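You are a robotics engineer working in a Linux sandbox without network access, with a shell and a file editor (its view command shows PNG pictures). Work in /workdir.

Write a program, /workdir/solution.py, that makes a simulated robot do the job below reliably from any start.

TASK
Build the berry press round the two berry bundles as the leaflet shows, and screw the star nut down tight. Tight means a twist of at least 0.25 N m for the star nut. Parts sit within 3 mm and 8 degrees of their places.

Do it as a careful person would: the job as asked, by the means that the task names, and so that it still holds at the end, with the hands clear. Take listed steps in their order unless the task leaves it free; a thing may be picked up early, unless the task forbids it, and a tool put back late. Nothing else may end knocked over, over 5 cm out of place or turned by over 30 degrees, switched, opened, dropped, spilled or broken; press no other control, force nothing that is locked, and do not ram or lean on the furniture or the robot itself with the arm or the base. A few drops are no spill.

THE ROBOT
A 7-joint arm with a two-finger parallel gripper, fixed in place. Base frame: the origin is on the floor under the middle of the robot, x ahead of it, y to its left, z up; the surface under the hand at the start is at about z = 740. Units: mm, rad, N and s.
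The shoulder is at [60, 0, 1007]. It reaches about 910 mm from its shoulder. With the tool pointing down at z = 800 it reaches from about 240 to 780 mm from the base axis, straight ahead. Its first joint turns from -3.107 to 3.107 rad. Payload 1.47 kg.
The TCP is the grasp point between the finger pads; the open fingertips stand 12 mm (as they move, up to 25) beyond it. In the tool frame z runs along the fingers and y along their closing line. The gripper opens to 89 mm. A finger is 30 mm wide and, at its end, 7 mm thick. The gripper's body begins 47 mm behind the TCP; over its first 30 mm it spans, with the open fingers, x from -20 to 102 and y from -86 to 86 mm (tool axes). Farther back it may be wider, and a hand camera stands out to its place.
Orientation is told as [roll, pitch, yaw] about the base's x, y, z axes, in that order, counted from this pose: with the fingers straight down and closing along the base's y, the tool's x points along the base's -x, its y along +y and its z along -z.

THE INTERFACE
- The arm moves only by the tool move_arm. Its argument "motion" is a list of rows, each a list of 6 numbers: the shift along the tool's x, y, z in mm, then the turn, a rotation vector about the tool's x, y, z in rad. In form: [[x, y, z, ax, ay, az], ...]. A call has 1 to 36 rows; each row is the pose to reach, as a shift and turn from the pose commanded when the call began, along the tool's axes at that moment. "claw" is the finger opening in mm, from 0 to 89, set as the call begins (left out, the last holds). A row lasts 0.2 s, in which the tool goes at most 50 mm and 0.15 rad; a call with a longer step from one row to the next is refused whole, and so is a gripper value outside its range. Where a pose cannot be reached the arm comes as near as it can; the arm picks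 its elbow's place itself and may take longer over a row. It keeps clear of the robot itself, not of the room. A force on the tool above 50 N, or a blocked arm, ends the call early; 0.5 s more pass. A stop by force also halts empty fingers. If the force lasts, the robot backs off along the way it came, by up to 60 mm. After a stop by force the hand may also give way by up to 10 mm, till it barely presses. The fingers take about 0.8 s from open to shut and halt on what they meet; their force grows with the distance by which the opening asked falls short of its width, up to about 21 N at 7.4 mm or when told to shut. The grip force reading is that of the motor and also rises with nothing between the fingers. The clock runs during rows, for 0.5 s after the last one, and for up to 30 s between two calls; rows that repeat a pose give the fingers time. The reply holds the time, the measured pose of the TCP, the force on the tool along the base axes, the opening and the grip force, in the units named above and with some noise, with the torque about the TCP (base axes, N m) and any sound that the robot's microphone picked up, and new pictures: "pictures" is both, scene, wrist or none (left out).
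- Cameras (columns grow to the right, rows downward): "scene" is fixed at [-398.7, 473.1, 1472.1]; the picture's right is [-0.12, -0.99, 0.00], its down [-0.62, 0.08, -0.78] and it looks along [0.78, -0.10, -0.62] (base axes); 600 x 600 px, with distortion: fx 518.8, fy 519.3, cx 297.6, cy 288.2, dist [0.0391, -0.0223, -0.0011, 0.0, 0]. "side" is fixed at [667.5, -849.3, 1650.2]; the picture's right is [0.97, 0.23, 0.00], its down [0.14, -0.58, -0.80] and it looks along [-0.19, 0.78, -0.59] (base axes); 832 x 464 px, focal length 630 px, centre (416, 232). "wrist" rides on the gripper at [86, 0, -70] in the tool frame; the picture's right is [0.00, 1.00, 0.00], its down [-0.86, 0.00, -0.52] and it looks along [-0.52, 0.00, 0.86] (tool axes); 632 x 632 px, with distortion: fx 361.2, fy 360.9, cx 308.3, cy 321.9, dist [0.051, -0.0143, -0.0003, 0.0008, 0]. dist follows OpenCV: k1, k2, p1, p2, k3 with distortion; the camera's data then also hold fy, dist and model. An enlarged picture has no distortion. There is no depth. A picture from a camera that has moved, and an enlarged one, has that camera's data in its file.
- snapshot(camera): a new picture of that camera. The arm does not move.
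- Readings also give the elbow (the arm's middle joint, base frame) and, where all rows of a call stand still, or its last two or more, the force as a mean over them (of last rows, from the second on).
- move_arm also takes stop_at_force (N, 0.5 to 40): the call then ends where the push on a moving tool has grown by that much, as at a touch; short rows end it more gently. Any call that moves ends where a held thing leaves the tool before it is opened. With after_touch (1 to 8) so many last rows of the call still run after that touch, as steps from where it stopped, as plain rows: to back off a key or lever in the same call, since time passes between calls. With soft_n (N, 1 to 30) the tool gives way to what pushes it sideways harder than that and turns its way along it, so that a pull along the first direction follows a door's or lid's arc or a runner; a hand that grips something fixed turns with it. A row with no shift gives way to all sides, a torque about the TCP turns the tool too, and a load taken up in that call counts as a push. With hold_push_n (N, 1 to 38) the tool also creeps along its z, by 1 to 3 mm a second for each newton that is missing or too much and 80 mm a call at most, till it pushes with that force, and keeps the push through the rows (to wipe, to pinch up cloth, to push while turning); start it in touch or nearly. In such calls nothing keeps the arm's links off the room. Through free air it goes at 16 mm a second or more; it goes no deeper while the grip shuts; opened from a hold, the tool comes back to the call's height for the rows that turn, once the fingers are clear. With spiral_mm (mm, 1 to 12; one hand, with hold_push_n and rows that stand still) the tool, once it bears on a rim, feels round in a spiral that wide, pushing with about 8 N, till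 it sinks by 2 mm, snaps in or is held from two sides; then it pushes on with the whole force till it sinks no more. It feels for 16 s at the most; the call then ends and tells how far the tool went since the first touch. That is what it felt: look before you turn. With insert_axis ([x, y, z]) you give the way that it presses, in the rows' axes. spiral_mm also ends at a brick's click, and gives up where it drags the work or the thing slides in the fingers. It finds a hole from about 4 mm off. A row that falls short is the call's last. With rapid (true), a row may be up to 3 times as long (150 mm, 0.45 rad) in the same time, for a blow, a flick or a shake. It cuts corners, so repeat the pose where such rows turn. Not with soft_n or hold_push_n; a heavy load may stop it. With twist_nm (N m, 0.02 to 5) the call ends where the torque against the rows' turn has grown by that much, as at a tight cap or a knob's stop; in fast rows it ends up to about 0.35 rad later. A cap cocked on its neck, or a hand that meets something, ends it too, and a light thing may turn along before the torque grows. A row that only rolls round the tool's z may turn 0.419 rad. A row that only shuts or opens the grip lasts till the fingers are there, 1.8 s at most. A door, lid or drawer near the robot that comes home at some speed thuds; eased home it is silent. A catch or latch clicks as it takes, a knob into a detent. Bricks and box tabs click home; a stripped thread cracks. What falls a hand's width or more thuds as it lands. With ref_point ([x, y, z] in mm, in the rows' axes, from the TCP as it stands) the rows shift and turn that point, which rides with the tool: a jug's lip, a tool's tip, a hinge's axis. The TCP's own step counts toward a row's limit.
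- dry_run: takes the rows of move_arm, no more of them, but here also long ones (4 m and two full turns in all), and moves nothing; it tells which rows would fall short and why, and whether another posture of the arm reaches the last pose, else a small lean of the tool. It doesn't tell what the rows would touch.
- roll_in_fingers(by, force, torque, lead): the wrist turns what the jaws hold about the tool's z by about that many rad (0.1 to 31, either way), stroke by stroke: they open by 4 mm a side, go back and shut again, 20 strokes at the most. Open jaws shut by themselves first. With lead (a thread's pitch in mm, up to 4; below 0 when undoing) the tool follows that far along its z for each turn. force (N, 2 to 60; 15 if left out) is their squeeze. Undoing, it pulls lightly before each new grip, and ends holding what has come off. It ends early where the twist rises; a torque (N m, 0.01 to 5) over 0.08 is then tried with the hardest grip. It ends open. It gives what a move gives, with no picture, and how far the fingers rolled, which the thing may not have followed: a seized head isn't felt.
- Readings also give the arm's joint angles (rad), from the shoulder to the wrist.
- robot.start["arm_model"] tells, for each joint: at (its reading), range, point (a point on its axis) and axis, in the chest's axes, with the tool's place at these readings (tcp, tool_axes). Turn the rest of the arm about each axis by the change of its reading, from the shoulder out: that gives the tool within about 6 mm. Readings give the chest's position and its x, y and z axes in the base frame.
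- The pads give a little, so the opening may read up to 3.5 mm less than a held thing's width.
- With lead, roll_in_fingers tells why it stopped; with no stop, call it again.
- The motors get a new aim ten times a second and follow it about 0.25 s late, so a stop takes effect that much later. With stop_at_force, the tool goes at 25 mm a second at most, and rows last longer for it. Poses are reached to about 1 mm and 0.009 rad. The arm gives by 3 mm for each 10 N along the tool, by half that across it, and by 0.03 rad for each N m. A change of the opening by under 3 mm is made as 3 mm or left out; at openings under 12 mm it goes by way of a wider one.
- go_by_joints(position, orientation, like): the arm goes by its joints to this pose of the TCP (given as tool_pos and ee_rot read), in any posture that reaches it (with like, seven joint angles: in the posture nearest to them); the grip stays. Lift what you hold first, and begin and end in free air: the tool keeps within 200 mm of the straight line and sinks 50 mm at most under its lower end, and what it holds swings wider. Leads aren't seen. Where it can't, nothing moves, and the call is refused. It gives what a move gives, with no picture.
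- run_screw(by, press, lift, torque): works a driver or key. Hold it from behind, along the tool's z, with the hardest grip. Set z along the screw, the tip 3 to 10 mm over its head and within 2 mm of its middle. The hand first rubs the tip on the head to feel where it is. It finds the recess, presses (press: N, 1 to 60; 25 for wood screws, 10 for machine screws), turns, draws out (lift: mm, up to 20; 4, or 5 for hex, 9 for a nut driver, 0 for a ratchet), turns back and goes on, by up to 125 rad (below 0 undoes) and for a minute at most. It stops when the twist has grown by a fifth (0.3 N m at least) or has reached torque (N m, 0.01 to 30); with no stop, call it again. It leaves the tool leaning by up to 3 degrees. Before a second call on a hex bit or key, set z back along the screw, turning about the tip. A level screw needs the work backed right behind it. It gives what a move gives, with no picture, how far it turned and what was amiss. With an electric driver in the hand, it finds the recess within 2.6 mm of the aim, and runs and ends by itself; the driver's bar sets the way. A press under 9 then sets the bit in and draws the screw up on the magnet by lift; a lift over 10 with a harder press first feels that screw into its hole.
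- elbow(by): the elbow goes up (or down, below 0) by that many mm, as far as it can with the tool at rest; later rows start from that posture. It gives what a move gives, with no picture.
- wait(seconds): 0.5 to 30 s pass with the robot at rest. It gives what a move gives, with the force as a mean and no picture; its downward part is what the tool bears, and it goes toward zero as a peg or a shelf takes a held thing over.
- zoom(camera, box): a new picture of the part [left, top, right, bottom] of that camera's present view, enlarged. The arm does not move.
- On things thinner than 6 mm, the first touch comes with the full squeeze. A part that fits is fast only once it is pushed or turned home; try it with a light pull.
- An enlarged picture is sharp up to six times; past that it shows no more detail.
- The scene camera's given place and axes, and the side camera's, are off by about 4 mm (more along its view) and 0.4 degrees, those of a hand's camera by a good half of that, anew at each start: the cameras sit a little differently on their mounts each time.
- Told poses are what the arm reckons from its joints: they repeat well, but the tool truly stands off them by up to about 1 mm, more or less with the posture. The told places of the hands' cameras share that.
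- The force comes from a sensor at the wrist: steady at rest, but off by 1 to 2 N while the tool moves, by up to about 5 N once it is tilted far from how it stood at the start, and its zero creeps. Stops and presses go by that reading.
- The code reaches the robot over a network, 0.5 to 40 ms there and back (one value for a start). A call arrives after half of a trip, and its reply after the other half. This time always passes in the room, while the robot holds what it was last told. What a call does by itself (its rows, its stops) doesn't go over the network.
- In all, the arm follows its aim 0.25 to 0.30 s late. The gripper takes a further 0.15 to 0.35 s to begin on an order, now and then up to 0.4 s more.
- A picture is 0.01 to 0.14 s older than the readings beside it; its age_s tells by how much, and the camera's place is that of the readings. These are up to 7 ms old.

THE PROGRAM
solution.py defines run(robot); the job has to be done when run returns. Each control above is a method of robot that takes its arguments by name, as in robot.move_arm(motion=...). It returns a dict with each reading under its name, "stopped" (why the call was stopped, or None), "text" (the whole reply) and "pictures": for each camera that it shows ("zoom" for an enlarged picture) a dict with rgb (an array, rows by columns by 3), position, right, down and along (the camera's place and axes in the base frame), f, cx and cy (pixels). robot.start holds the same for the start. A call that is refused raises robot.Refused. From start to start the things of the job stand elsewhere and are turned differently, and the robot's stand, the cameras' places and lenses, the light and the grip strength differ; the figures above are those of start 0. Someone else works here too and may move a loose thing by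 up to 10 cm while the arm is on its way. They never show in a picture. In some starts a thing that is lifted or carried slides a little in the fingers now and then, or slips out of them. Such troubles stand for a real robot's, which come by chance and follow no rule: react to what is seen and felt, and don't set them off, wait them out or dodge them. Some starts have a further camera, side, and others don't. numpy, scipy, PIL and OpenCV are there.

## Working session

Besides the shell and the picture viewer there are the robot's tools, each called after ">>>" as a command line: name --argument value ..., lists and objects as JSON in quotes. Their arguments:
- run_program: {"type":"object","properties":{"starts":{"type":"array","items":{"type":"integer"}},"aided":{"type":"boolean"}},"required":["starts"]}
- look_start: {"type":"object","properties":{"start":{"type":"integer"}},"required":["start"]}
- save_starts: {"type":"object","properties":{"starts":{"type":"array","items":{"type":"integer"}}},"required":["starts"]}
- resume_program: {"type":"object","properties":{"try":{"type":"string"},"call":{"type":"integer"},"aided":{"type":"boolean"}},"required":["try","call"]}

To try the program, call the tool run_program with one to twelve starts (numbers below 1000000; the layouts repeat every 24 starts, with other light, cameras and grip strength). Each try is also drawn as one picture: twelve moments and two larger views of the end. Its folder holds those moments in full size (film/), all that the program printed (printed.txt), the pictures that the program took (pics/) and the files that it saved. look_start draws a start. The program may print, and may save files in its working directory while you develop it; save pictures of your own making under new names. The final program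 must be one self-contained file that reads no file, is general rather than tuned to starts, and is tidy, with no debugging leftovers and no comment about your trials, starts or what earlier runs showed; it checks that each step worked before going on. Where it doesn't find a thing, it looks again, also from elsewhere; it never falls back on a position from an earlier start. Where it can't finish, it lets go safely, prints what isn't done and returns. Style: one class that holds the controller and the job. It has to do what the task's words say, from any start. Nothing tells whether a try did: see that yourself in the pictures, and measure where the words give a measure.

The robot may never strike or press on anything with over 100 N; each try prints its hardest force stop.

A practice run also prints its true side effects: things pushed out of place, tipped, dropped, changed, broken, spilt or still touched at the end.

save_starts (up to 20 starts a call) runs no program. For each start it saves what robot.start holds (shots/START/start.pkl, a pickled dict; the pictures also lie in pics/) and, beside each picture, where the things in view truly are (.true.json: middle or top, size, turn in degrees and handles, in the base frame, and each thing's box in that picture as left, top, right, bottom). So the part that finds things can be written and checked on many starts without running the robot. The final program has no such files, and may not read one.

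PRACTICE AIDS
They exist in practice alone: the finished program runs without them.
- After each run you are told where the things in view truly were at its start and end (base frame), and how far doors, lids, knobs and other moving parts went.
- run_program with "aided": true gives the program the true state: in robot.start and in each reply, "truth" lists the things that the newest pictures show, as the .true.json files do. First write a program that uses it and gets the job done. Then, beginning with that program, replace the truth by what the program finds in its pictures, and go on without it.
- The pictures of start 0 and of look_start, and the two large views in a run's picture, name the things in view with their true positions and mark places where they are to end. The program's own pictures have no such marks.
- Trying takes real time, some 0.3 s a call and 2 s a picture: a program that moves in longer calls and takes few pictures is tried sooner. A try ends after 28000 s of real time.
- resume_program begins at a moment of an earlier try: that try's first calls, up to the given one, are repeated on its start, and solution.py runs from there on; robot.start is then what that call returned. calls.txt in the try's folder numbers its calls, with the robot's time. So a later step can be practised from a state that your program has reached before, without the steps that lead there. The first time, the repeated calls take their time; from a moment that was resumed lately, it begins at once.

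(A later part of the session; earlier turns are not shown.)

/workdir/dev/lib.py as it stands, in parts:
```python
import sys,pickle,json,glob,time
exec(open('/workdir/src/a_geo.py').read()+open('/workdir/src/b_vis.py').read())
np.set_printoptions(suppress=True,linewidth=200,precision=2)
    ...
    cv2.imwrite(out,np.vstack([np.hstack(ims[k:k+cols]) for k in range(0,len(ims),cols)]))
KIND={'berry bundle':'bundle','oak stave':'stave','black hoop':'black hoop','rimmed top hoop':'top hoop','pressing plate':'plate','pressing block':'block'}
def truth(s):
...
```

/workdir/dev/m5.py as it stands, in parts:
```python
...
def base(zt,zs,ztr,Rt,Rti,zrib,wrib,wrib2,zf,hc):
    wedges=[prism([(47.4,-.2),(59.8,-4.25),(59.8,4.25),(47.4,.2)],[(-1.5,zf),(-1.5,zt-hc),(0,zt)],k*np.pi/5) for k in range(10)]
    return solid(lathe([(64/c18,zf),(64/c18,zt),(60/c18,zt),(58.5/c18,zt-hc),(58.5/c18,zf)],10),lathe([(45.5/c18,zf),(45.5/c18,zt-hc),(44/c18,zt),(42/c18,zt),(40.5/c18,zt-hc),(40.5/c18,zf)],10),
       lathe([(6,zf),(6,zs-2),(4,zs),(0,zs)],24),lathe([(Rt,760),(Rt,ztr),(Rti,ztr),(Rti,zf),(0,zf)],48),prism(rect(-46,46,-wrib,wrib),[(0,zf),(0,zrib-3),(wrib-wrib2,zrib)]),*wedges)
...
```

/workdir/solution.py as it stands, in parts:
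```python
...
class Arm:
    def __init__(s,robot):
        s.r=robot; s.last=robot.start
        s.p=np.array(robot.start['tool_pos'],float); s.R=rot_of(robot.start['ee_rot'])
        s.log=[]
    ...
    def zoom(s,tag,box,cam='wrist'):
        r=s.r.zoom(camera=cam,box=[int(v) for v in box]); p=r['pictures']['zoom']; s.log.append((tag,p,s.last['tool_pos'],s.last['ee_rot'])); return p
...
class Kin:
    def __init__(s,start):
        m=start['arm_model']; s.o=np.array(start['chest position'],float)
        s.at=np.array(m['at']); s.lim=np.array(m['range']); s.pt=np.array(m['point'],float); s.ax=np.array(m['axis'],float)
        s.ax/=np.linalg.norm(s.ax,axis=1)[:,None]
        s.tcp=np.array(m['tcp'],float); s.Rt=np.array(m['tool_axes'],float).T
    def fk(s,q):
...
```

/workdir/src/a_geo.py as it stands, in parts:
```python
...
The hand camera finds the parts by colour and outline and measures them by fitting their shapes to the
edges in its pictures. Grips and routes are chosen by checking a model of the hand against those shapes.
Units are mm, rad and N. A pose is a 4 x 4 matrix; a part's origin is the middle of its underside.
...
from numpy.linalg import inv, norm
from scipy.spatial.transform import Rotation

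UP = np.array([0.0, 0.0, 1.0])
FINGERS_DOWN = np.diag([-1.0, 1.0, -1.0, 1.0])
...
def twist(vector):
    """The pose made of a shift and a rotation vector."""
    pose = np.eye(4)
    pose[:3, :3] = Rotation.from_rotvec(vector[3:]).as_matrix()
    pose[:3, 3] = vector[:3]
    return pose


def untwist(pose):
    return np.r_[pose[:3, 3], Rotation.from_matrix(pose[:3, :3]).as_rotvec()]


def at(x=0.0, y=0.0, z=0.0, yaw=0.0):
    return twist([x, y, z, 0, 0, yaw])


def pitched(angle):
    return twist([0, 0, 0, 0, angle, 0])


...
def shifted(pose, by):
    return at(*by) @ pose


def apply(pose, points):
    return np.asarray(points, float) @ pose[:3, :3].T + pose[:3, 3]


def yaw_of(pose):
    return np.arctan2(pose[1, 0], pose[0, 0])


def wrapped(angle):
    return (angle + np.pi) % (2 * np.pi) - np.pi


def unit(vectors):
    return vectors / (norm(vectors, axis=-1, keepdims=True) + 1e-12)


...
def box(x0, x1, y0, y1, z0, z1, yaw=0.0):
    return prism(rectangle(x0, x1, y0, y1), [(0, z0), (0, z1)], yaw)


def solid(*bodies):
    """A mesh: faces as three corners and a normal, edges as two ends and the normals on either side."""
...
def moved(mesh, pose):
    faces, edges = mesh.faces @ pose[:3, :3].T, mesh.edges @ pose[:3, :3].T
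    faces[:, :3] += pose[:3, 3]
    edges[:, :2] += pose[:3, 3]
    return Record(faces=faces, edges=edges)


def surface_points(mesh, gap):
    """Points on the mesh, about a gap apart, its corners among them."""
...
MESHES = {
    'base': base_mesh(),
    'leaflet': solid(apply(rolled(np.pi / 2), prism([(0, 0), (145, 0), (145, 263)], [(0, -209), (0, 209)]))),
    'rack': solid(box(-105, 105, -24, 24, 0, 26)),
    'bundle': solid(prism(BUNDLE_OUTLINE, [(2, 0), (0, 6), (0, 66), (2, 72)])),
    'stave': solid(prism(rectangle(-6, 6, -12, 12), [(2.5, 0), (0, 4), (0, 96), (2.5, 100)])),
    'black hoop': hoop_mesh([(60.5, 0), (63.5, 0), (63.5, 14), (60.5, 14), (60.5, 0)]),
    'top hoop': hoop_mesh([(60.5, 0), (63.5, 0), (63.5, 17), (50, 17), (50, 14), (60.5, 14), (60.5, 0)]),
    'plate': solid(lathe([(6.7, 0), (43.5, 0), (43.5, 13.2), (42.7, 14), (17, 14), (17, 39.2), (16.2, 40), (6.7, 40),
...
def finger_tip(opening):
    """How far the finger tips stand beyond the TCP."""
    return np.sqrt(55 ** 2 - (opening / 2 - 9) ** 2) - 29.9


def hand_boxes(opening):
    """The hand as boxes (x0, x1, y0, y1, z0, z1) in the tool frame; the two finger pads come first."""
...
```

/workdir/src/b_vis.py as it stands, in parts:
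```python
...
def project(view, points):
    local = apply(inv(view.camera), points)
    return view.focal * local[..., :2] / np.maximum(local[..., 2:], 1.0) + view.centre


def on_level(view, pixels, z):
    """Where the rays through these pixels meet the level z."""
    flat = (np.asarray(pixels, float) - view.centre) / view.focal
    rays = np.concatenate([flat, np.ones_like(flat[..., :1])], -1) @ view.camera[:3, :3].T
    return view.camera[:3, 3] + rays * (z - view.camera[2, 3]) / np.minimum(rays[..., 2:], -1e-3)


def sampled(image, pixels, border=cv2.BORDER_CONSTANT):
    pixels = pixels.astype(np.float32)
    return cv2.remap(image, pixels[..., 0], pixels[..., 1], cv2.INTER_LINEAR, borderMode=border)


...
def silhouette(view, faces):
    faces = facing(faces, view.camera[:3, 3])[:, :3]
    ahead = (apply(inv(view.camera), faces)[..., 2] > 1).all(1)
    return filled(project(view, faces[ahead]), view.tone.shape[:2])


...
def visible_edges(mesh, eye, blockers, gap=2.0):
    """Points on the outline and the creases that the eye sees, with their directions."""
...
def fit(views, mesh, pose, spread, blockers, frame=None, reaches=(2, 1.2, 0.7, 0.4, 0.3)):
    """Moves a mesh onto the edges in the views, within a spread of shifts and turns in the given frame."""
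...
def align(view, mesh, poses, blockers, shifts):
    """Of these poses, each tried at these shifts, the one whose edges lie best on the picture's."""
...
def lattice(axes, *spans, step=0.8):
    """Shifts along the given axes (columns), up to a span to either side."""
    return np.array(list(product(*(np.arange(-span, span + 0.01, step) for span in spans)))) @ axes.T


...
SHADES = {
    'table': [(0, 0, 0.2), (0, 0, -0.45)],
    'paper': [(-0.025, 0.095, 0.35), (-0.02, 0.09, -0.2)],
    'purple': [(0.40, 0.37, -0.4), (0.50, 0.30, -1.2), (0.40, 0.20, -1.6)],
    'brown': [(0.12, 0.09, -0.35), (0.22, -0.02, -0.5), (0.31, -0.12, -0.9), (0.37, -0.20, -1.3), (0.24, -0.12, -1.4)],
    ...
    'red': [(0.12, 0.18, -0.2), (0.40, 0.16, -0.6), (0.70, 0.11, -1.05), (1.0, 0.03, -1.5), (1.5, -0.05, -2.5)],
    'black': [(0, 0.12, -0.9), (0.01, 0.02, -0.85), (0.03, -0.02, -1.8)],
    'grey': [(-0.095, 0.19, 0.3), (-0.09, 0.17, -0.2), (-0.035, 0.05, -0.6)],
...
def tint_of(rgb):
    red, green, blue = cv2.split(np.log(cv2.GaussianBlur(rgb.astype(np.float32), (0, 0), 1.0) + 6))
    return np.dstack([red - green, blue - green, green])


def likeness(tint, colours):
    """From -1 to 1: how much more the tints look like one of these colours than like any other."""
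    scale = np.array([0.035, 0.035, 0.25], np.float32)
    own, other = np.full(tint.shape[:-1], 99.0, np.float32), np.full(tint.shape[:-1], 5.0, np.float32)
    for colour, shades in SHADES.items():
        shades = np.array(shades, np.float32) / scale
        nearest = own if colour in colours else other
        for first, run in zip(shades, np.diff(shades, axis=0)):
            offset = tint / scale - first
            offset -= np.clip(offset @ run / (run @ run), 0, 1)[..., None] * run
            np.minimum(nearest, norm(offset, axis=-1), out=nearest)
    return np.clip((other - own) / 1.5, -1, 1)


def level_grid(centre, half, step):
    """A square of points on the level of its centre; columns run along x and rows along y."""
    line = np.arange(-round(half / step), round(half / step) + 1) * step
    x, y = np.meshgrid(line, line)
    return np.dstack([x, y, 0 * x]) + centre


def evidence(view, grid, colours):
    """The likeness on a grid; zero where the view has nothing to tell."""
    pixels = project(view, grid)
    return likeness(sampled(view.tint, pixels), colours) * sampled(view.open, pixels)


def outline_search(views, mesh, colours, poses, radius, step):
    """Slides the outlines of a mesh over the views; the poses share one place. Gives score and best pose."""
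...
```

View /workdir/dev/t.png

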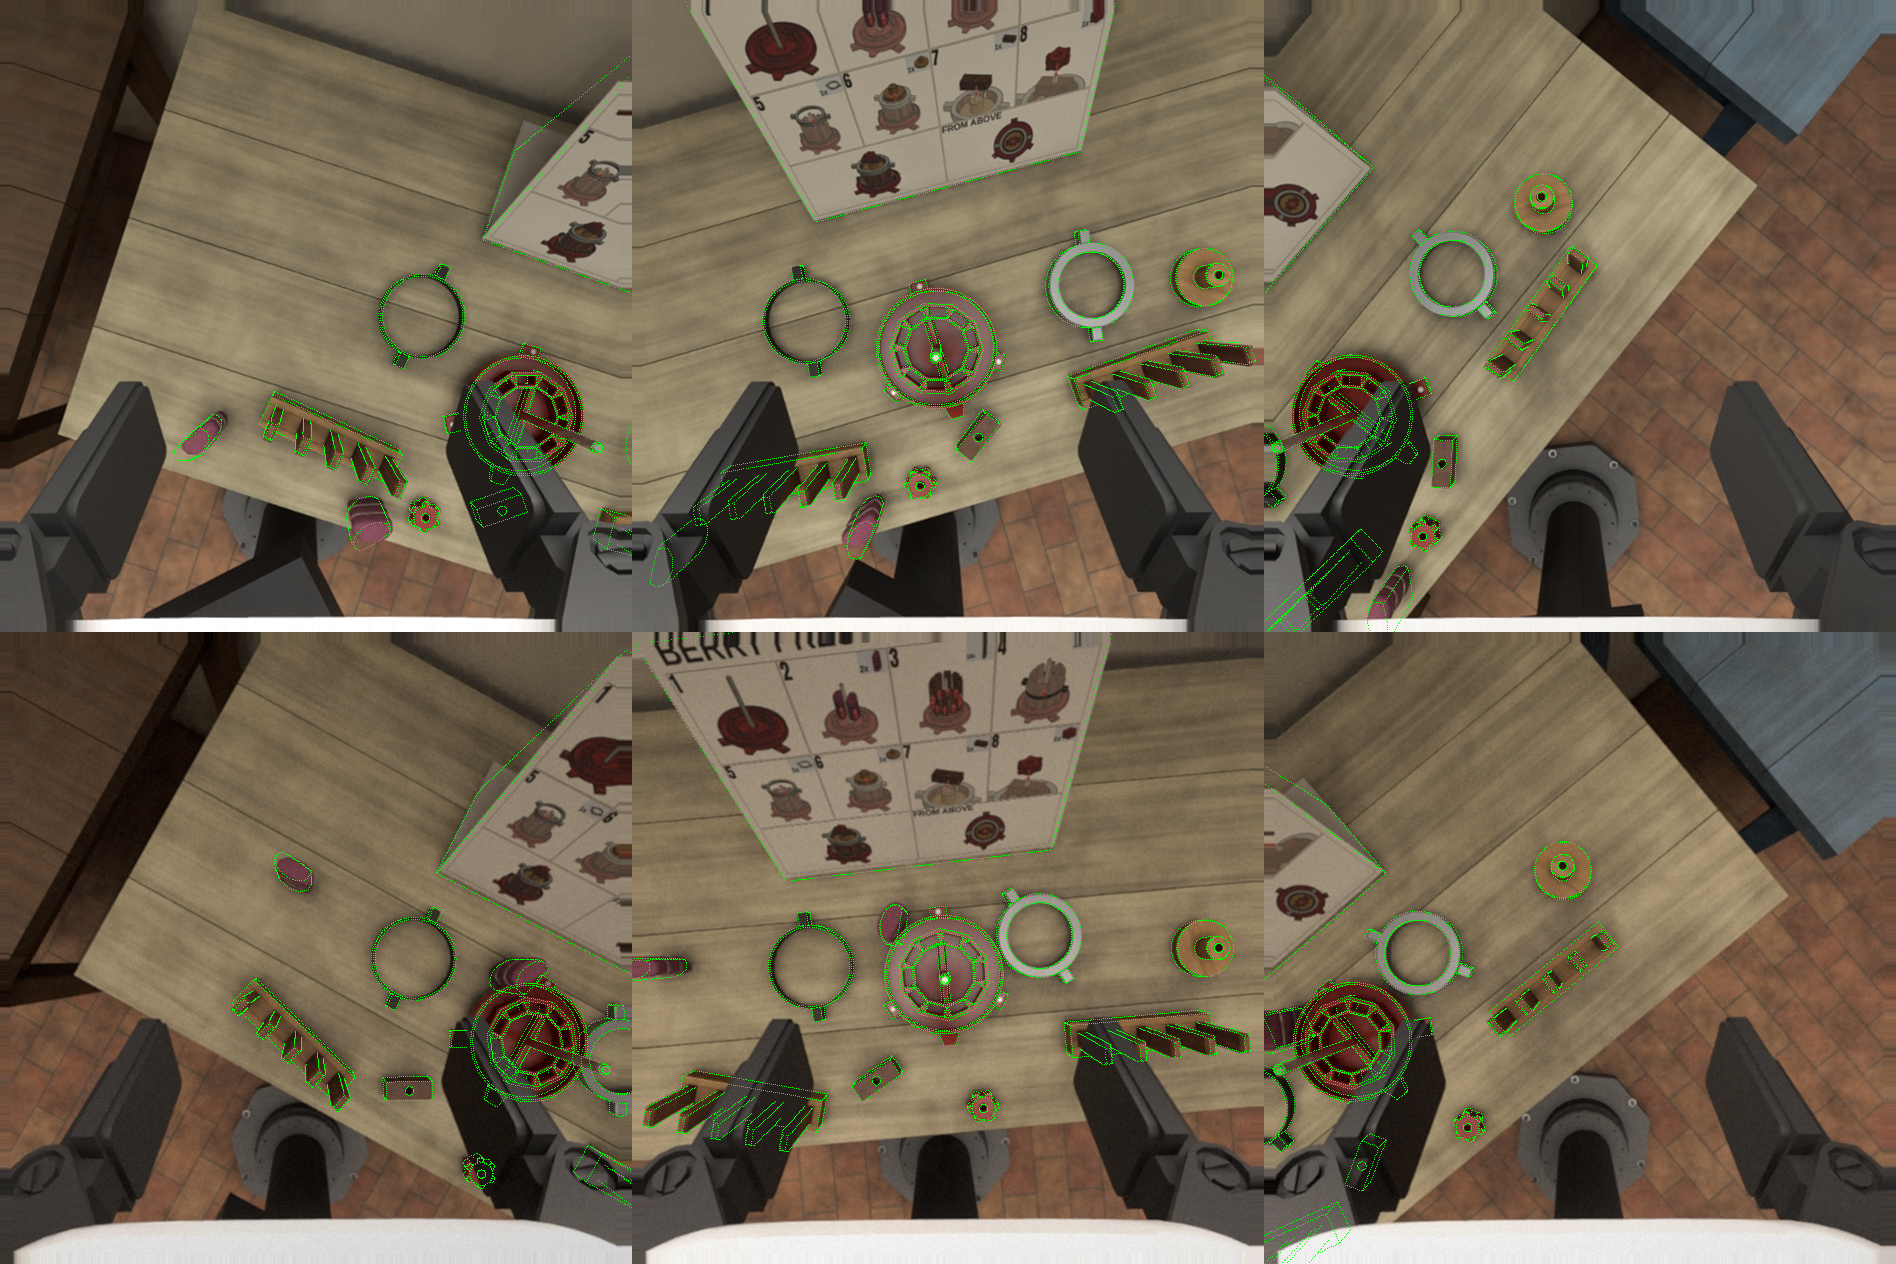

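```bash
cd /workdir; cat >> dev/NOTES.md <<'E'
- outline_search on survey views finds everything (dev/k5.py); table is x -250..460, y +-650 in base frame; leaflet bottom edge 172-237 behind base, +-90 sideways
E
python - <<'E'
s=open('src/b_vis.py').read()
s=s.replace("""            np.minimum(nearest, norm(offset, axis=-1), out=nearest)""","""            np.minimum(nearest, norm(offset, axis=-1) + (0 if colour in (*colours, 'table') else 1.5), out=nearest)""")
s=s.replace("'purple': [(0.40, 0.37, -0.4), (0.50, 0.30, -1.2), (0.40, 0.20, -1.6)]","'purple': [(0.40, 0.37, -0.4), (0.50, 0.30, -1.2), (0.40, 0.20, -1.5), (0.22, 0.14, -0.8)]")
s=s.replace("'black': [(0, 0.12, -0.9), (0.01, 0.02, -0.85), (0.03, -0.02, -1.8)]","'black': [(0, 0.12, -0.9), (0.01, 0.02, -0.75), (0.03, -0.02, -1.8)]").replace("(0, 0, -0.45)]","(0, 0, -0.35)]")
open('src/b_vis.py','w').write(s)
E
cat > src/c_job.py <<'E'


# ---------------------------------------------------------------- the parts and their places

TABLE_Z = 740.0
FLOOR = 23.0
SPINDLE_TOP = 169.0
HALF_TURN = [at(), at(yaw=np.pi)]
ANY_TURN = [at(yaw=k * np.pi / 6) for k in range(12)]
SIXTH_TURN = [at(yaw=k * np.pi / 3) for k in range(6)]
LEANS = [0, 10, -10, 16, -16, 22, -22, 30, -30, 38, -38, 46, -46, 55, -55]


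def grips(anchors, yaws, width, depths, leans=LEANS, offsets=(0,), cost=0.0):
    """Tool poses in a part's frame, with the finger tips a depth beyond an anchor on its top."""
    return [Record(tool=anchor @ at(yaw=yaw) @ FINGERS_DOWN @ pitched(np.radians(lean))
                   @ at(offset, 0, depth - finger_tip(width)), width=width,
                   cost=cost + abs(lean) / 20 + (max(depths) - depth) / 6 + abs(offset) / 8)
            for anchor, yaw, depth, lean, offset in product(anchors, yaws, depths, leans, offsets)]


def hoop_grips(top, wall):
    lugs = [turn @ at(radius, 0, 14) for turn in HALF_TURN for radius in (81.5, 83.5)]
    walls = [at(yaw=np.radians(a)) @ at(0, 63.5 - wall / 2, top) for a in range(0, 360, 20) if not 50 < a % 180 < 130]
    return (grips(lugs, (0, np.pi), 14, (11, 8), [0, 3, -3, 6, -6, 10, -10, 22, -22])
            + grips(walls, (0, np.pi), wall, (top - 3, top - 7, top - 11), [0, 16, -16, 30, -30, 42, -42], cost=2))


def rod_grips(anchor, width, thickness, depths, offsets=(0,)):
    """Grips across a width (along y) and across a thickness (along x)."""
    return (grips([anchor], (0, np.pi), width, depths, offsets=offsets)
            + grips([anchor], (np.pi / 2, -np.pi / 2), thickness, depths, offsets=offsets))


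# For each kind: its places in the base's frame, the turns that leave it the same, the heights above its place
# from which it is lined up, how far it may be left to sink by itself, and the ways to grip it.
KINDS = {
    'bundle': Record(colours=['purple'], turns=[at()], looks=(155, 30), drops=(0.5,),
                     places=[at(yaw=side * np.pi / 2) @ at(23.5, 0, FLOOR) for side in (1, -1)],
                     grips=rod_grips(at(-2, 0, 72), 56, 30, (26, 20))),
    'stave': Record(colours=['brown'], turns=HALF_TURN, looks=(110, 26), drops=(0.5, 4, 7),
                    places=[at(yaw=np.radians(18 + 36 * k)) @ at(52, 0, FLOOR) for k in range(10)],
                    grips=rod_grips(at(z=100), 24, 12, (22, 18, 14), (0, 3, -3))),
    'black hoop': Record(colours=['black'], turns=HALF_TURN, looks=(145, 90), drops=(0.5,),
                         places=[at(0, 0, 41, np.pi / 2)], grips=hoop_grips(14, 3)),
    'top hoop': Record(colours=['grey'], turns=HALF_TURN, looks=(77, 22), drops=(0.5,),
                       places=[at(0, 0, FLOOR + 86, np.pi / 2)], grips=hoop_grips(17, 13.5)),
    'plate': Record(colours=['tan'], turns=ANY_TURN, looks=(84,), drops=(0.5,), places=[at(z=FLOOR + 72)],
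                    grips=grips([at(z=40)], np.arange(12) * np.pi / 6, 34, (20, 15))),
    'block': Record(colours=['brown'], turns=HALF_TURN, looks=(44,), drops=(0.5,),
                    places=[at(0, 0, FLOOR + 112, np.pi / 2)], grips=rod_grips(at(z=22), 28, 70, (17, 13, 9))),
    'nut': Record(colours=['red'], turns=SIXTH_TURN, looks=(10,), drops=(0.0,), places=[at(z=SPINDLE_TOP)],
                  grips=grips([at(z=19)], np.arange(6) * np.pi / 3, 43, (15, 11, 7))),
}
POINTS = {kind: surface_points(mesh, 12 if kind == 'leaflet' else 3) for kind, mesh in MESHES.items()}
RACK_SLOTS = [at(44 * k, 0, 8) for k in range(-2, 3)]
NO_FACES = np.zeros((0, 4, 3))


def faces_of(things):
    return np.concatenate([NO_FACES] + [moved(MESHES[thing.kind], thing.pose).faces for thing in things])


def box_gap(boxes, points):
    """The least distance between points and boxes, up to 20 mm."""
    low, high = boxes[:, 0::2], boxes[:, 1::2]
    points = points[((points > low.min(0) - 20) & (points < high.max(0) + 20)).all(1)][:, None]
    return np.sqrt((np.maximum(0, np.maximum(low - points, points - high)) ** 2).sum(2).min(initial=400))


def box_corners(boxes):
    return np.concatenate([boxes[:, list(picks)] for picks in product((0, 1), (2, 3), (4, 5))])


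class PressBuilder:
    """The controller of arm, hand and camera, and the job."""

    def __init__(self, robot):
        self.robot = robot
        self.note(robot.start)
        model = robot.start['arm_model']
        chest = np.array(robot.start['chest position'], float)
        self.joint_zero, self.joint_range = np.array(model['at']), np.array(model['range'])
        self.joint_points, self.joint_axes = model['point'] + chest, unit(np.array(model['axis'], float))
        self.model_tool = at(*(model['tcp'] + chest))
        self.model_tool[:3, :3] = Rotation.from_matrix(np.array(model['tool_axes']).T).as_matrix()
        self.shoulder = self.joint_points[0]
        self.mount = np.eye(4)
        self.table_tint = np.zeros(3, np.float32)
        self.table_outline = None
        self.lens = self.view_of(robot.start['pictures']['wrist'])
        self.camera_in_tool = inv(self.tool) @ self.lens.camera
        self.things = []
        self.base = None
        self.held = None
        self.in_hand = np.eye(4)

    # ------------------------------------------------------------ arm

    def note(self, reply):
        self.reading = reply
        self.opening = float(reply['opening'])
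        self.tool = at(*reply['tool_pos'])
        self.tool[:3, :3] = Rotation.from_euler('xyz', reply['ee_rot']).as_matrix() @ FINGERS_DOWN[:3, :3]
        return not reply['stopped']

    def forward(self, joints):
        """The tool's pose at these joint angles, with the joints' axes and points."""
        pose, axes, points = np.eye(4), [], []
        turns = Rotation.from_rotvec(self.joint_axes * (joints - self.joint_zero)[:, None]).as_matrix()
        for turn, axis, point in zip(turns, self.joint_axes, self.joint_points):
            axes.append(pose[:3, :3] @ axis)
            points.append(pose[:3, :3] @ point + pose[:3, 3])
            pose[:3, 3] += pose[:3, :3] @ (point - turn @ point)
            pose[:3, :3] = pose[:3, :3] @ turn
        return pose @ self.model_tool, np.array(axes), np.array(points)

    def posture(self, tool):
        """Joint angles for a tool pose with the elbow up and every joint short of its stops, or None."""
        wrist = apply(tool, [0, 0, -247]) - self.shoulder
        if norm(wrist) > 725:
            return None
        bearing = np.arctan2(wrist[1], wrist[0])
        joints = np.array([bearing, 0.3, 0, 1.6, 0, 1.3, wrapped(bearing - np.arctan2(-tool[0, 1], tool[1, 1]) + np.pi)])
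        free = [0, 1, 3, 4, 5, 6]
        for _ in range(30):
            pose, axes, points = self.forward(joints)
            error = np.r_[(tool - pose)[:3, 3], 300 * Rotation.from_matrix(tool[:3, :3] @ pose[:3, :3].T).as_rotvec()]
            if np.abs(error).max() < 0.3:
                joints[6] = wrapped(joints[6])
                inside = (joints > self.joint_range[:, 0] + 0.12) & (joints < self.joint_range[:, 1] - 0.12)
                return joints if inside.all() and joints[3] < 2.5 and abs(joints[4]) < 1.9 else None
            jacobian = np.vstack([np.cross(axes, pose[:3, 3] - points).T, 300 * axes.T])[:, free]
            change = np.linalg.solve(jacobian.T @ jacobian + 100 * np.eye(6), jacobian.T @ error)
            joints[free] += change * min(1, 0.4 / np.abs(change).max())
        return None

    def reaches(self, *tools):
        """Whether the arm can go through these poses in one posture."""
        last = None
        for tool in tools:
            joints = self.posture(tool)
            if joints is None or (last is not None and np.abs(joints - last).max() > 1.2):
                return False
            last = joints
        return True

    def move(self, goal, step=20.0, rest=0, **options):
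        """Moves the tool straight to a pose, by a step a row; False if something stopped it."""
        while True:
            way = untwist(inv(self.tool) @ goal)
            count = int(max(norm(way[:3]) / step, norm(way[3:]) / 0.1)) + 1
            rows = [(way * k / count).tolist() for k in range(1, min(count, 36 - rest) + 1)]
            free = self.note(self.robot.move_arm(motion=rows + rows[-1:] * rest, **options))
            left = norm((goal - self.tool)[:3, 3])
            if not free or len(rows) == count or left > norm(way[:3]) - step:
                return free

    def set_fingers(self, opening):
        rows = 4 + int(abs(opening - self.opening) / 22)
        self.note(self.robot.move_arm(motion=[[0.0] * 6] * rows, claw=float(opening)))

    def swing(self, goal):
        joints = self.posture(goal)
        angles = Rotation.from_matrix((goal @ FINGERS_DOWN)[:3, :3]).as_euler('xyz')
        try:
            return self.note(self.robot.go_by_joints(position=goal[:3, 3].tolist(), orientation=angles.tolist(),
                                                     like=joints.tolist()))
        except self.robot.Refused:
            return False

    def obstacles(self, without=None):
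        return np.concatenate([np.zeros((0, 3))] + [apply(thing.pose, POINTS[thing.kind]) for thing in self.things
                                                    if thing is not without and thing.pose is not None])

    def clearance(self, tool, boxes, points):
        return min(box_gap(boxes, apply(inv(tool), points)), apply(tool, box_corners(boxes))[:, 2].min() - TABLE_Z)

    def route(self, goal):
        """Poses by which the arm, turning its joints evenly, gets to the goal without touching anything."""
        points = self.obstacles(self.held)
        boxes = hand_boxes(self.opening)
        load = None
        if self.held:
            load = np.c_[POINTS[self.held.kind].min(0), POINTS[self.held.kind].max(0)].reshape(1, 6)

        def room(joints):
            tool, _, arm = self.forward(joints)
            gaps = [self.clearance(tool, boxes, points), norm(points[::8] - arm[5], axis=1).min(initial=999) - 65]
            if load is not None:
                gaps.append(self.clearance(tool @ self.in_hand, load, points))
            return min(gaps)

        def raised(tool, z):
            inward = unit((self.shoulder - tool[:3, 3]) * [1, 1, 0])
            for pull in (0, 25, 60, 110):
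                pose = shifted(tool, UP * (z - tool[2, 3]) + pull * inward)
                if self.posture(pose) is not None:
                    return [pose]
            return []

        def clear(first, last):
            count = int(np.abs(last - first) @ [700, 700, 500, 600, 300, 300, 200] / 25) + 2
            ends = room(first) - 1, room(last) - 1
            return all(room(first + (last - first) * k / count) >= min(15, ends[0] + 2 * k, ends[1] + 2 * (count - k))
                       for k in range(1, count))

        if self.posture(goal) is None:
            return None
        for z in (0, 900, 950, 1000, 1050, 1100, 1160):
            poses = [pose for end in (self.tool, goal) if z > end[2, 3] + 15 for pose in raised(end, z)] + [goal]
            joints = [np.array(self.reading['joint angles'])] + [self.posture(pose) for pose in poses]
            if all(room(via) >= 15 for via in joints[1:-1]) and all(clear(*leg) for leg in zip(joints, joints[1:])):
                return poses
        return None

    def travel(self, goal):
        poses = self.route(goal)
        return poses is not None and all(self.swing(pose) for pose in poses)

    # ------------------------------------------------------------ camera

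    def view_of(self, picture):
        camera = at(*picture['position'])
        camera[:3, :3] = Rotation.from_matrix(np.array([picture[k] for k in ('right', 'down', 'along')]).T).as_matrix()
        rgb = picture['rgb']
        return Record(camera=camera @ self.mount, focal=picture['f'], centre=np.array([picture['cx'], picture['cy']]),
                      tone=cv2.GaussianBlur(np.log(rgb.astype(np.float32) + 20), (0, 0), 0.8),
                      tint=tint_of(rgb) - self.table_tint, hand=NO_FACES, open=np.ones(rgb.shape[:2], np.float32))

    def look(self, points=None, margin=12):
        """A picture from the hand camera, enlarged round the given points."""
        size = np.array(self.lens.tone.shape[1::-1])
        low, side = np.zeros(2), size.min()
        if points is not None:
            self.lens.camera = self.tool @ self.camera_in_tool @ self.mount
            pixels = np.clip(project(self.lens, points), 0, size)
            side = np.clip(np.ptp(pixels, axis=0).max() + 2 * margin, 140, side)
            low = np.clip((pixels.min(0) + pixels.max(0) - side) / 2, 0, size - side)
        reply = self.robot.zoom(camera='wrist', box=[int(v) for v in (*low, *(low + side))])
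        view = self.view_of(reply['pictures']['zoom'])
        view.hand = moved(solid(*[box(*b) for b in hand_boxes(self.opening)[:15]]), self.tool).faces
        return view

    def look_from(self, eye, yaw, pitch, points=None):
        """Takes the camera to a place, the tool turned and tipped back as given, and looks; None if it cannot."""
        tool = at(*eye, yaw) @ pitched(pitch) @ FINGERS_DOWN @ at(*-self.camera_in_tool[:3, 3])
        return self.look(points) if self.travel(tool) else None

    def overview(self, bearings, radius=600):
        """Pictures straight down from high above the table."""
        tilt = np.arccos(self.camera_in_tool[2, 2])
        views = [self.look_from(apply(at(*self.shoulder[:2], TABLE_Z + 560, bearing), [radius, 0, 0]), bearing + np.pi, tilt)
                 for bearing in bearings]
        return [view for view in views if view]

    def cover(self, views, things, table_only=False):
        """Marks in the views what the hand and these things take up, so that searches pass it over."""
        faces = faces_of(things)
        for view in views:
            taken = cv2.dilate(silhouette(view, view.hand), np.ones((9, 9))) | cv2.dilate(silhouette(view, faces), np.ones((5, 5)))
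            view.open = 1 - taken.astype(np.float32)
            if table_only:
                height, width = taken.shape
                spots = on_level(view, np.dstack(np.meshgrid(np.arange(width), np.arange(height))), TABLE_Z)
                view.open *= self.from_edge(spots) > 0

    def from_edge(self, points):
        """How far points lie within the table's edge."""
        corners = self.table_outline
        inward = unit(np.roll(corners, -1, 0) - corners) @ [[0, 1], [-1, 0]]
        return (np.asarray(points)[..., :2] @ inward.T - (corners * inward).sum(1)).min(-1)

    def others(self, thing):
        return [other for other in self.things if other is not thing and other.pose is not None]

    def near(self, thing, distance=330):
        """The faces of the things that may stand in front of this one."""
        return faces_of(other for other in self.others(thing) if norm((other.pose - thing.pose)[:2, 3]) < distance)

    # ------------------------------------------------------------ finding the things

    def spot_base(self):
        """The base's rough place: the best red disc of its size in the fixed camera's picture."""
        view = self.view_of(self.robot.start['pictures']['scene'])
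        grid = level_grid([*self.shoulder[:2], TABLE_Z + 30], 900, 4)
        tint = sampled(view.tint, project(view, grid))
        red = np.clip((tint[..., 0] - 0.4) / 0.35, 0, 1) * (tint[..., 1] < 0.25) * (tint[..., 1] > -0.35)
        red *= apply(inv(view.camera), grid)[..., 2] > 100
        radius = 4 * np.hypot(*np.mgrid[-32:33, -32:33])
        score = cv2.filter2D(red, -1, np.where(radius < 87, 1.0, np.where(radius < 125, -0.7, 0)))
        return grid[np.unravel_index(score.argmax(), score.shape)]

    def seek(self, views, mesh, colours, poses, radius):
        """The best match of a mesh within a radius, turned every way; gives score and pose."""
        turned = [shifted(at(yaw=k * np.pi / 12) @ shifted(pose, -pose[:3, 3]), pose[:3, 3])
                  for pose, period in poses for k in range(max(1, round(period * 12 / np.pi)))]
        _, pose = outline_search(views, mesh, colours, turned, radius, 3)
        turned = [shifted(at(yaw=yaw) @ shifted(pose, -pose[:3, 3]), pose[:3, 3]) for yaw in np.linspace(-0.18, 0.18, 7)]
        return outline_search(views, mesh, colours, turned, 12, 1.5)

    def seek_anywhere(self, views, mesh, colours, period):
        grid = level_grid(apply(self.base.pose, UP * mesh.faces[:, :3, 2].max() / 2), 750, 5)
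        heat = cv2.GaussianBlur(sum(np.maximum(evidence(view, grid, colours), 0) for view in views), (0, 0), 4)
        matches = []
        for _ in range(4):
            row, column = np.unravel_index(heat.argmax(), heat.shape)
            cv2.circle(heat, (int(column), int(row)), 18, 0, -1)
            matches.append(self.seek(views, mesh, colours, [(at(*grid[row, column, :2], TABLE_Z), period)], 90))
        return max(matches, key=lambda match: match[0])

    def add(self, kind, pose):
        self.things.append(Record(kind=kind, pose=pose, place=None))
        return self.things[-1]

    def find_base(self):
        rough = self.spot_base()
        bearing = np.arctan2(*(rough - self.shoulder)[1::-1])
        views = self.overview([bearing - 0.6, bearing + 0.6, bearing])
        if not views:
            raise RuntimeError('the table cannot be looked at')
        around = level_grid([*rough[:2], TABLE_Z], 200, 4)
        self.table_tint = np.median(sampled(views[-1].tint, project(views[-1], around)).reshape(-1, 3), 0)
        for view in views:
            view.tint -= self.table_tint
        self.cover(views, [])
        score, pose = self.seek(views[-1:], MESHES['base'], ['red'], [(at(*rough[:2], TABLE_Z), 2 * np.pi)], 90)
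        if score < 0.4:
            raise RuntimeError('the base is not to be seen')
        self.base = self.add('base', fit(views[-1:], MESHES['base'], pose, [3, 3, 8, 0, 0, 0.05], NO_FACES).pose)
        self.base.pose[2, 3] = TABLE_Z
        return views

    def find_table_and_leaflet(self, views):
        self.cover(views, [self.base])
        grid = level_grid(self.base.pose[:3, 3], 750, 5)
        top = np.any([evidence(view, grid, ['table']) > 0.3 for view in views], 0).astype(np.uint8)
        top = cv2.morphologyEx(cv2.morphologyEx(top, cv2.MORPH_CLOSE, np.ones((3, 3))), cv2.MORPH_OPEN, np.ones((7, 7)))
        _, labels, sizes, _ = cv2.connectedComponentsWithStats(top)
        spots = grid[labels == 1 + sizes[1:, cv2.CC_STAT_AREA].argmax(), :2].astype(np.float32)
        self.table_outline = cv2.boxPoints(cv2.minAreaRect(spots)).astype(float)
        pose = self.base.pose @ at(200)
        for radius, step in ((150, 8), (60, 4), (20, 4)):
            poses = [pose @ at(yaw=radius * share) for share in np.linspace(-0.001, 0.001, 7)]
            score, pose = outline_search(views, MESHES['leaflet'], ['paper'], poses, radius, step)
        if score > 0.1:
            self.add('leaflet', pose)

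    def calibrate(self, views):
        """Finds how the camera sits on the hand, and the base's pose, from views of the base from all sides."""
        centre = self.base.pose[:3, 3]
        bearing = np.arctan2(*(centre - self.shoulder)[1::-1])
        sightings = []
        for turn, back, height, pitch in ((np.pi, 20, 320, 0.45), (-1.6, 150, 290, 0), (-0.3, 120, 310, 0), (1.4, 150, 290, 0)):
            eye = apply(at(*centre, bearing + turn), [-back, 0, height])
            view = self.look_from(eye, bearing + turn, pitch, apply(self.base.pose, POINTS['base']))
            if view:
                shifts = lattice(view.camera[:3, :3], 10, 10, 0)
                pose = align(view, MESHES['base'], [shifted(self.base.pose, UP * z) for z in (0, -4, 4, -8, 8)], NO_FACES, shifts)
                match = fit([view], MESHES['base'], pose, [5, 5, 5, 0.02, 0.02, 0.03], NO_FACES,
                            reaches=(1.5, 1, 1, 0.7, 0.7, 0.5, 0.4, 0.3))
                if match.quality > 0.55:
                    sightings.append((view.camera, inv(view.camera) @ match.pose))
        if len(sightings) < 3:
            raise RuntimeError('the base cannot be measured')

        def misfit(state):
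            ring = self.base.pose @ at(*state[:4]) @ at(z=41)
            errors = [untwist(inv(ring) @ camera @ twist(state[4:]) @ seen @ at(z=41)) / [0.4, 0.4, 0.6, 0.003, 0.003, 0.005]
                      for camera, seen in sightings]
            return np.r_[np.ravel(errors), state[2], state[4:] / [3, 3, 6, 0.006, 0.006, 0.006]]

        state = least_squares(misfit, np.zeros(10), loss='soft_l1').x
        self.base.pose = self.base.pose @ at(*state[:4])
        self.mount = twist(state[4:])
        for view in views:
            view.camera = view.camera @ self.mount

    def find_parts(self, views):
        pieces = [MESHES['rack']] + [moved(MESHES['stave'], slot) for slot in RACK_SLOTS]
        full_rack = Record(faces=np.concatenate([piece.faces for piece in pieces]))
        for _ in range(2):
            self.cover(views, self.things, True)
            score, pose = self.seek_anywhere(views, full_rack, ['tan', 'brown'], np.pi)
            self.add('rack', pose)
            for slot in RACK_SLOTS:
                self.add('stave', pose @ slot)
        for kind in ('bundle', 'bundle', 'top hoop', 'plate', 'block', 'nut', 'black hoop'):
            self.cover(views, self.others(None), True)
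            score, pose = self.seek_anywhere(views, MESHES[kind], KINDS[kind].colours, 2 * np.pi / len(KINDS[kind].turns))
            self.add(kind, pose if score > 0.1 else None)

    def measure(self, part):
        """Measures a standing part from where the hand is; False if it is not where it was thought to be."""
        mesh, kind = MESHES[part.kind], KINDS[part.kind]
        view = self.look(apply(part.pose, POINTS[part.kind]), 30)
        self.cover([view], [other for other in self.others(part) if other.kind != 'rack'])
        yaws = np.linspace(-0.5, 0.5, 9) if part.kind == 'bundle' else np.linspace(-0.12, 0.12, 5)
        turns = [at(), at(yaw=np.pi)] if part.kind == 'bundle' else [at()]
        matches = []
        for turn in turns:
            score, pose = outline_search([view], mesh, kind.colours, [part.pose @ turn @ at(yaw=yaw) for yaw in yaws], 12, 1)
            tilt = 0.02 if part.kind == 'stave' else 0.002
            matches.append((score, fit([view], mesh, pose, [3, 3, 0.5, tilt, tilt, 0.1], self.near(part))))
        score, match = max(matches, key=lambda m: m[0] + m[1].quality)
        self.trace('measure', part, view, match.pose, score=score, quality=match.quality, all=[(s, m.quality) for s, m in matches])
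        if score < 0.2 or match.quality < 0.3:
            return False
        part.pose = match.pose
        return True

    def trace(self, *items, **named):
        pass

    # ------------------------------------------------------------ choosing grips

    def strain(self, tool, openings, points, least):
        """What it costs for the hand to come straight to this pose and work there; None if there is no room."""
        gaps = []
        for back, opening in ((0, openings[0]), (0, openings[1]), (12, openings[1]), (30, openings[1]), (60, openings[1])):
            gaps.append(self.clearance(tool @ at(z=-back), hand_boxes(opening), points))
            if gaps[-1] < least:
                return None
        return 8 / min(gaps + [8]) - 1

    def ways_to_place(self, part, places):
        """Grips with which the part can be put into one of the places, the easiest first."""
        kind, ways = KINDS[part.kind], []
        points = self.obstacles(part)
        points = points[norm(points - self.base.pose[:3, 3], axis=1) < 450]
        for place, grip in product(places, kind.grips):
            if part.kind == 'nut' and grip.tool[2, 2] > -0.999:
                continue
            for drop in kind.drops:
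                tool = self.base.pose @ place @ at(z=drop) @ grip.tool
                strain = self.strain(tool, (grip.width, grip.width + 8), points, 1.0)
                if strain is not None:
                    ways.append(Record(grip=grip, place=place, drop=drop, tool=tool, cost=grip.cost + strain + drop / 4))
        return sorted(ways, key=lambda way: way.cost)

    def pick_strain(self, part, pose, grip, points):
        """What it costs to take the part at this pose, or to put it down there; None if it cannot be done."""
        tool = pose @ grip.tool
        own = box_gap(hand_boxes(grip.width + 12), apply(inv(grip.tool), POINTS[part.kind]))
        strain = self.strain(tool, (grip.width, grip.width + 12), points, 1.5) if own > 1 else None
        if strain is None or not self.reaches(tool @ at(z=-65), tool, shifted(tool, 30 * UP)):
            return None
        return strain

    def direct_plan(self, part, pose, ways):
        """The easiest way to take the part at this pose and put it in its place with one grip."""
        kind, best, strains = KINDS[part.kind], None, {}
        points = self.obstacles(part)
        points = points[norm(points - pose[:3, 3], axis=1) < 450]
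        for way in ways:
            if best and way.cost >= best.cost:
                break
            for index, turn in enumerate(kind.turns):
                key = id(way.grip), index
                if key not in strains:
                    strains[key] = self.pick_strain(part, pose @ turn, way.grip, points)
                if strains[key] is None or (best and way.cost + strains[key] >= best.cost):
                    continue
                if self.reaches(shifted(way.tool, UP * kind.looks[0]), way.tool, way.tool @ at(z=-50)):
                    best = Record(turn=turn, grip=way.grip, way=way, stop=None, cost=way.cost + strains[key])
        return best

    def free_spots(self, part):
        """Spots on the table, well within reach, with room for the part and the hand."""
        spots = level_grid(self.base.pose[:3, 3], 700, 20).reshape(-1, 3)
        reach = norm((spots - self.shoulder)[:, :2], axis=1)
        size = norm(POINTS[part.kind][:, :2], axis=1).max()
        spots = spots[(reach > 380) & (reach < 670) & (self.from_edge(spots) > size + 25)]
        room = cKDTree(self.obstacles(part)[:, :2]).query(spots[:, :2])[0] - size
        merit = np.minimum(room, 90) - 0.08 * norm((spots - part.pose[:3, 3])[:, :2], axis=1)
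        chosen = []
        for k in np.argsort(-merit):
            if room[k] > 8 and len(chosen) < 8 and all(norm(spots[k] - spot) > 70 for spot in chosen):
                chosen.append(spots[k])
        return chosen

    def staged_plan(self, part, ways):
        """A grip and a stop on the table from which the part can be taken for its place."""
        points = self.obstacles(part)
        nearby = points[norm(points - part.pose[:3, 3], axis=1) < 450]
        picks = []
        for grip in sorted(KINDS[part.kind].grips, key=lambda grip: grip.cost):
            strain = self.pick_strain(part, part.pose, grip, nearby) if len(picks) < 12 else None
            if strain is not None:
                picks.append((grip.cost + strain, grip))
        picks.sort(key=lambda pick: pick[0])
        for spot in self.free_spots(part) if picks else []:
            stops = []
            for turn in range(12):
                stop = at(*spot, turn * np.pi / 6)
                onward = self.direct_plan(part, stop, ways[:40])
                for cost, grip in picks if onward else []:
                    strain = self.pick_strain(part, stop, grip, points)
                    if strain is not None:
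                        swing = np.abs(self.posture(stop @ grip.tool) - self.posture(part.pose @ grip.tool))[4:].sum()
                        stops.append(Record(turn=at(), grip=grip, way=None, stop=stop,
                                            cost=cost + strain + onward.cost + swing / 3))
                        break
            if stops:
                return min(stops, key=lambda plan: plan.cost)
        return None

    def plan(self, part, ways):
        direct = self.direct_plan(part, part.pose, ways)
        if direct and direct.cost < ways[0].cost + 3:
            return direct
        staged = self.staged_plan(part, ways)
        return direct if direct and (not staged or direct.cost < staged.cost + 2) else staged

    # ------------------------------------------------------------ handling

    def holding(self, grip):
        return grip.width - 6 < self.opening < grip.width + 4 and self.opening > 0.3 * grip.width

    def pick(self, part, plan):
        """Takes the part; False if it was not where it was thought to be or the grip failed."""
        grip = plan.grip
        part.pose = part.pose @ plan.turn
        self.set_fingers(min(89, grip.width + 12))
        thought = part.pose
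        if not self.travel(part.pose @ grip.tool @ at(z=-65)) or not self.measure(part):
            return False
        change = untwist(inv(thought) @ part.pose)
        if (norm(change[:3]) > 3 or norm(change[3:]) > 0.1) and self.pick_strain(part, part.pose, grip, self.obstacles(part)) is None:
            return False
        tool = part.pose @ grip.tool
        if norm(change[3:]) > 1:
            return False
        self.move(tool @ at(z=-45))
        if not self.move(tool, 5, stop_at_force=5):
            self.move(tool @ at(z=-65))
            return False
        self.set_fingers(max(0, grip.width - 10) if grip.width > 25 else 0)
        self.trace('gripped', part, width=grip.width, opening=self.opening, force=self.reading['grasp_force'])
        if not self.holding(grip):
            self.set_fingers(min(89, grip.width + 12))
            self.move(tool @ at(z=-65))
            return False
        self.held, self.in_hand = part, inv(self.tool) @ part.pose
        self.move(shifted(self.tool, 30 * UP), 8)
        return True

    def measure_held(self, points):
        """Measures how the part sits in the fingers; gives the view."""
        part = self.held
        part.pose = self.tool @ self.in_hand
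        view = self.look(np.concatenate([apply(part.pose, POINTS[part.kind]), points]))
        pads = self.tool @ at(z=finger_tip(self.opening) - 10)
        match = fit([view], MESHES[part.kind], part.pose, [3, 1, 3, 0.02, 0.08, 0.02], self.near(part), pads,
                    reaches=(3, 2, 1.2, 0.7, 0.4, 0.3))
        self.trace('held', part, view, match.pose, quality=match.quality, slid=untwist(inv(pads) @ match.pose @ inv(part.pose) @ pads))
        part.pose = match.pose
        self.in_hand = inv(self.tool) @ part.pose
        return view

    def let_go(self, grip, back=60):
        part, self.held = self.held, None
        self.set_fingers(min(89, grip.width + 8))
        self.move(self.tool @ at(z=-back), 10)
        return part

    def set_down(self, plan):
        """Stands the held part on the table."""
        self.travel(shifted(plan.stop @ inv(self.in_hand), 30 * UP))
        self.measure_held(np.zeros((0, 3)))
        self.move(shifted(plan.stop @ inv(self.in_hand), 6 * UP), 8)
        self.move(shifted(plan.stop @ inv(self.in_hand), -2 * UP), 1, stop_at_force=3)
        self.let_go(plan.grip).pose = plan.stop

    def put_in(self, plan):
        """Lines the held part up over its place and lowers it there; False if it did not go in."""
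        part, way = self.held, plan.way
        kind = KINDS[part.kind]
        place = self.base.pose @ way.place
        if not self.travel(shifted(place, UP * kind.looks[0]) @ inv(self.in_hand)):
            return False
        for index, height in enumerate(kind.looks):
            if index:
                self.move(shifted(place, UP * height) @ inv(self.in_hand), 5, stop_at_force=5)
            if not self.holding(plan.grip):
                return False
            view = self.measure_held(apply(self.base.pose, POINTS['base'][norm(POINTS['base'][:, :2], axis=1) < 70]))
            match = fit([view], MESHES['base'], self.base.pose, [1, 1, 1, 0.002, 0.002, 0.01], self.near(self.base),
                        reaches=(1.2, 0.7, 0.4, 0.3))
            self.trace('base', self.base, view, match.pose, quality=match.quality, off=untwist(inv(self.base.pose) @ match.pose))
            place = (match.pose if match.quality > 0.4 else self.base.pose) @ way.place
            self.move(shifted(place, UP * height) @ inv(self.in_hand), 5, rest=1)
        goal = shifted(place, UP * way.drop) @ inv(self.in_hand)
        free = self.move(goal, 2.5, stop_at_force=5)
        self.trace('lowered', part, left=(self.tool - goal)[:3, 3], force=self.reading['ft_force'], free=free)
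        if self.tool[2, 3] - goal[2, 3] > 3:
            return False
        part.pose, part.place = self.base.pose @ way.place, way.place
        if part.kind == 'nut':
            return True
        self.let_go(plan.grip, 50)
        view = self.look(apply(part.pose, POINTS[part.kind]), 20)
        match = fit([view], MESHES[part.kind], part.pose, [2, 2, 3, 0.05, 0.05, 0.1], self.near(part))
        self.trace('seated', part, view, match.pose, quality=match.quality, off=untwist(inv(part.pose) @ match.pose))
        return True

    # ------------------------------------------------------------ the job

    def fit_next(self, kind):
        taken = [thing.place for thing in self.things if thing.place is not None]
        place = next(place for place in KINDS[kind].places if not any(place is other for other in taken))
        loose = [thing for thing in self.things if thing.kind == kind and thing.place is None]
        part = min(loose, key=lambda thing: norm((thing.pose - self.base.pose)[:2, 3]))
        ways = self.ways_to_place(part, [place @ turn for turn in KINDS[kind].turns[:1 if kind in ('stave', 'block') else None]]
                                  if kind in ('plate', 'nut') else [place])
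        for _ in range(5):
            plan = self.plan(part, ways)
            self.trace('plan', part, plan=plan)
            if plan is None:
                break
            if not self.pick(part, plan):
                continue
            if plan.stop is not None:
                self.set_down(plan)
            elif self.put_in(plan):
                part.place = place
                return
            else:
                break
        raise RuntimeError(f'the {kind} is not in its place')

    def survey(self):
        views = self.find_base()
        self.find_table_and_leaflet(views)
        self.calibrate(views)
        self.find_parts(views)

    def build(self):
        for kind, info in KINDS.items():
            while sum(thing.kind == kind and thing.place is not None for thing in self.things) < len(info.places):
                self.fit_next(kind)


def run(robot):
    builder = PressBuilder(robot)
    builder.survey()
    builder.build()
E
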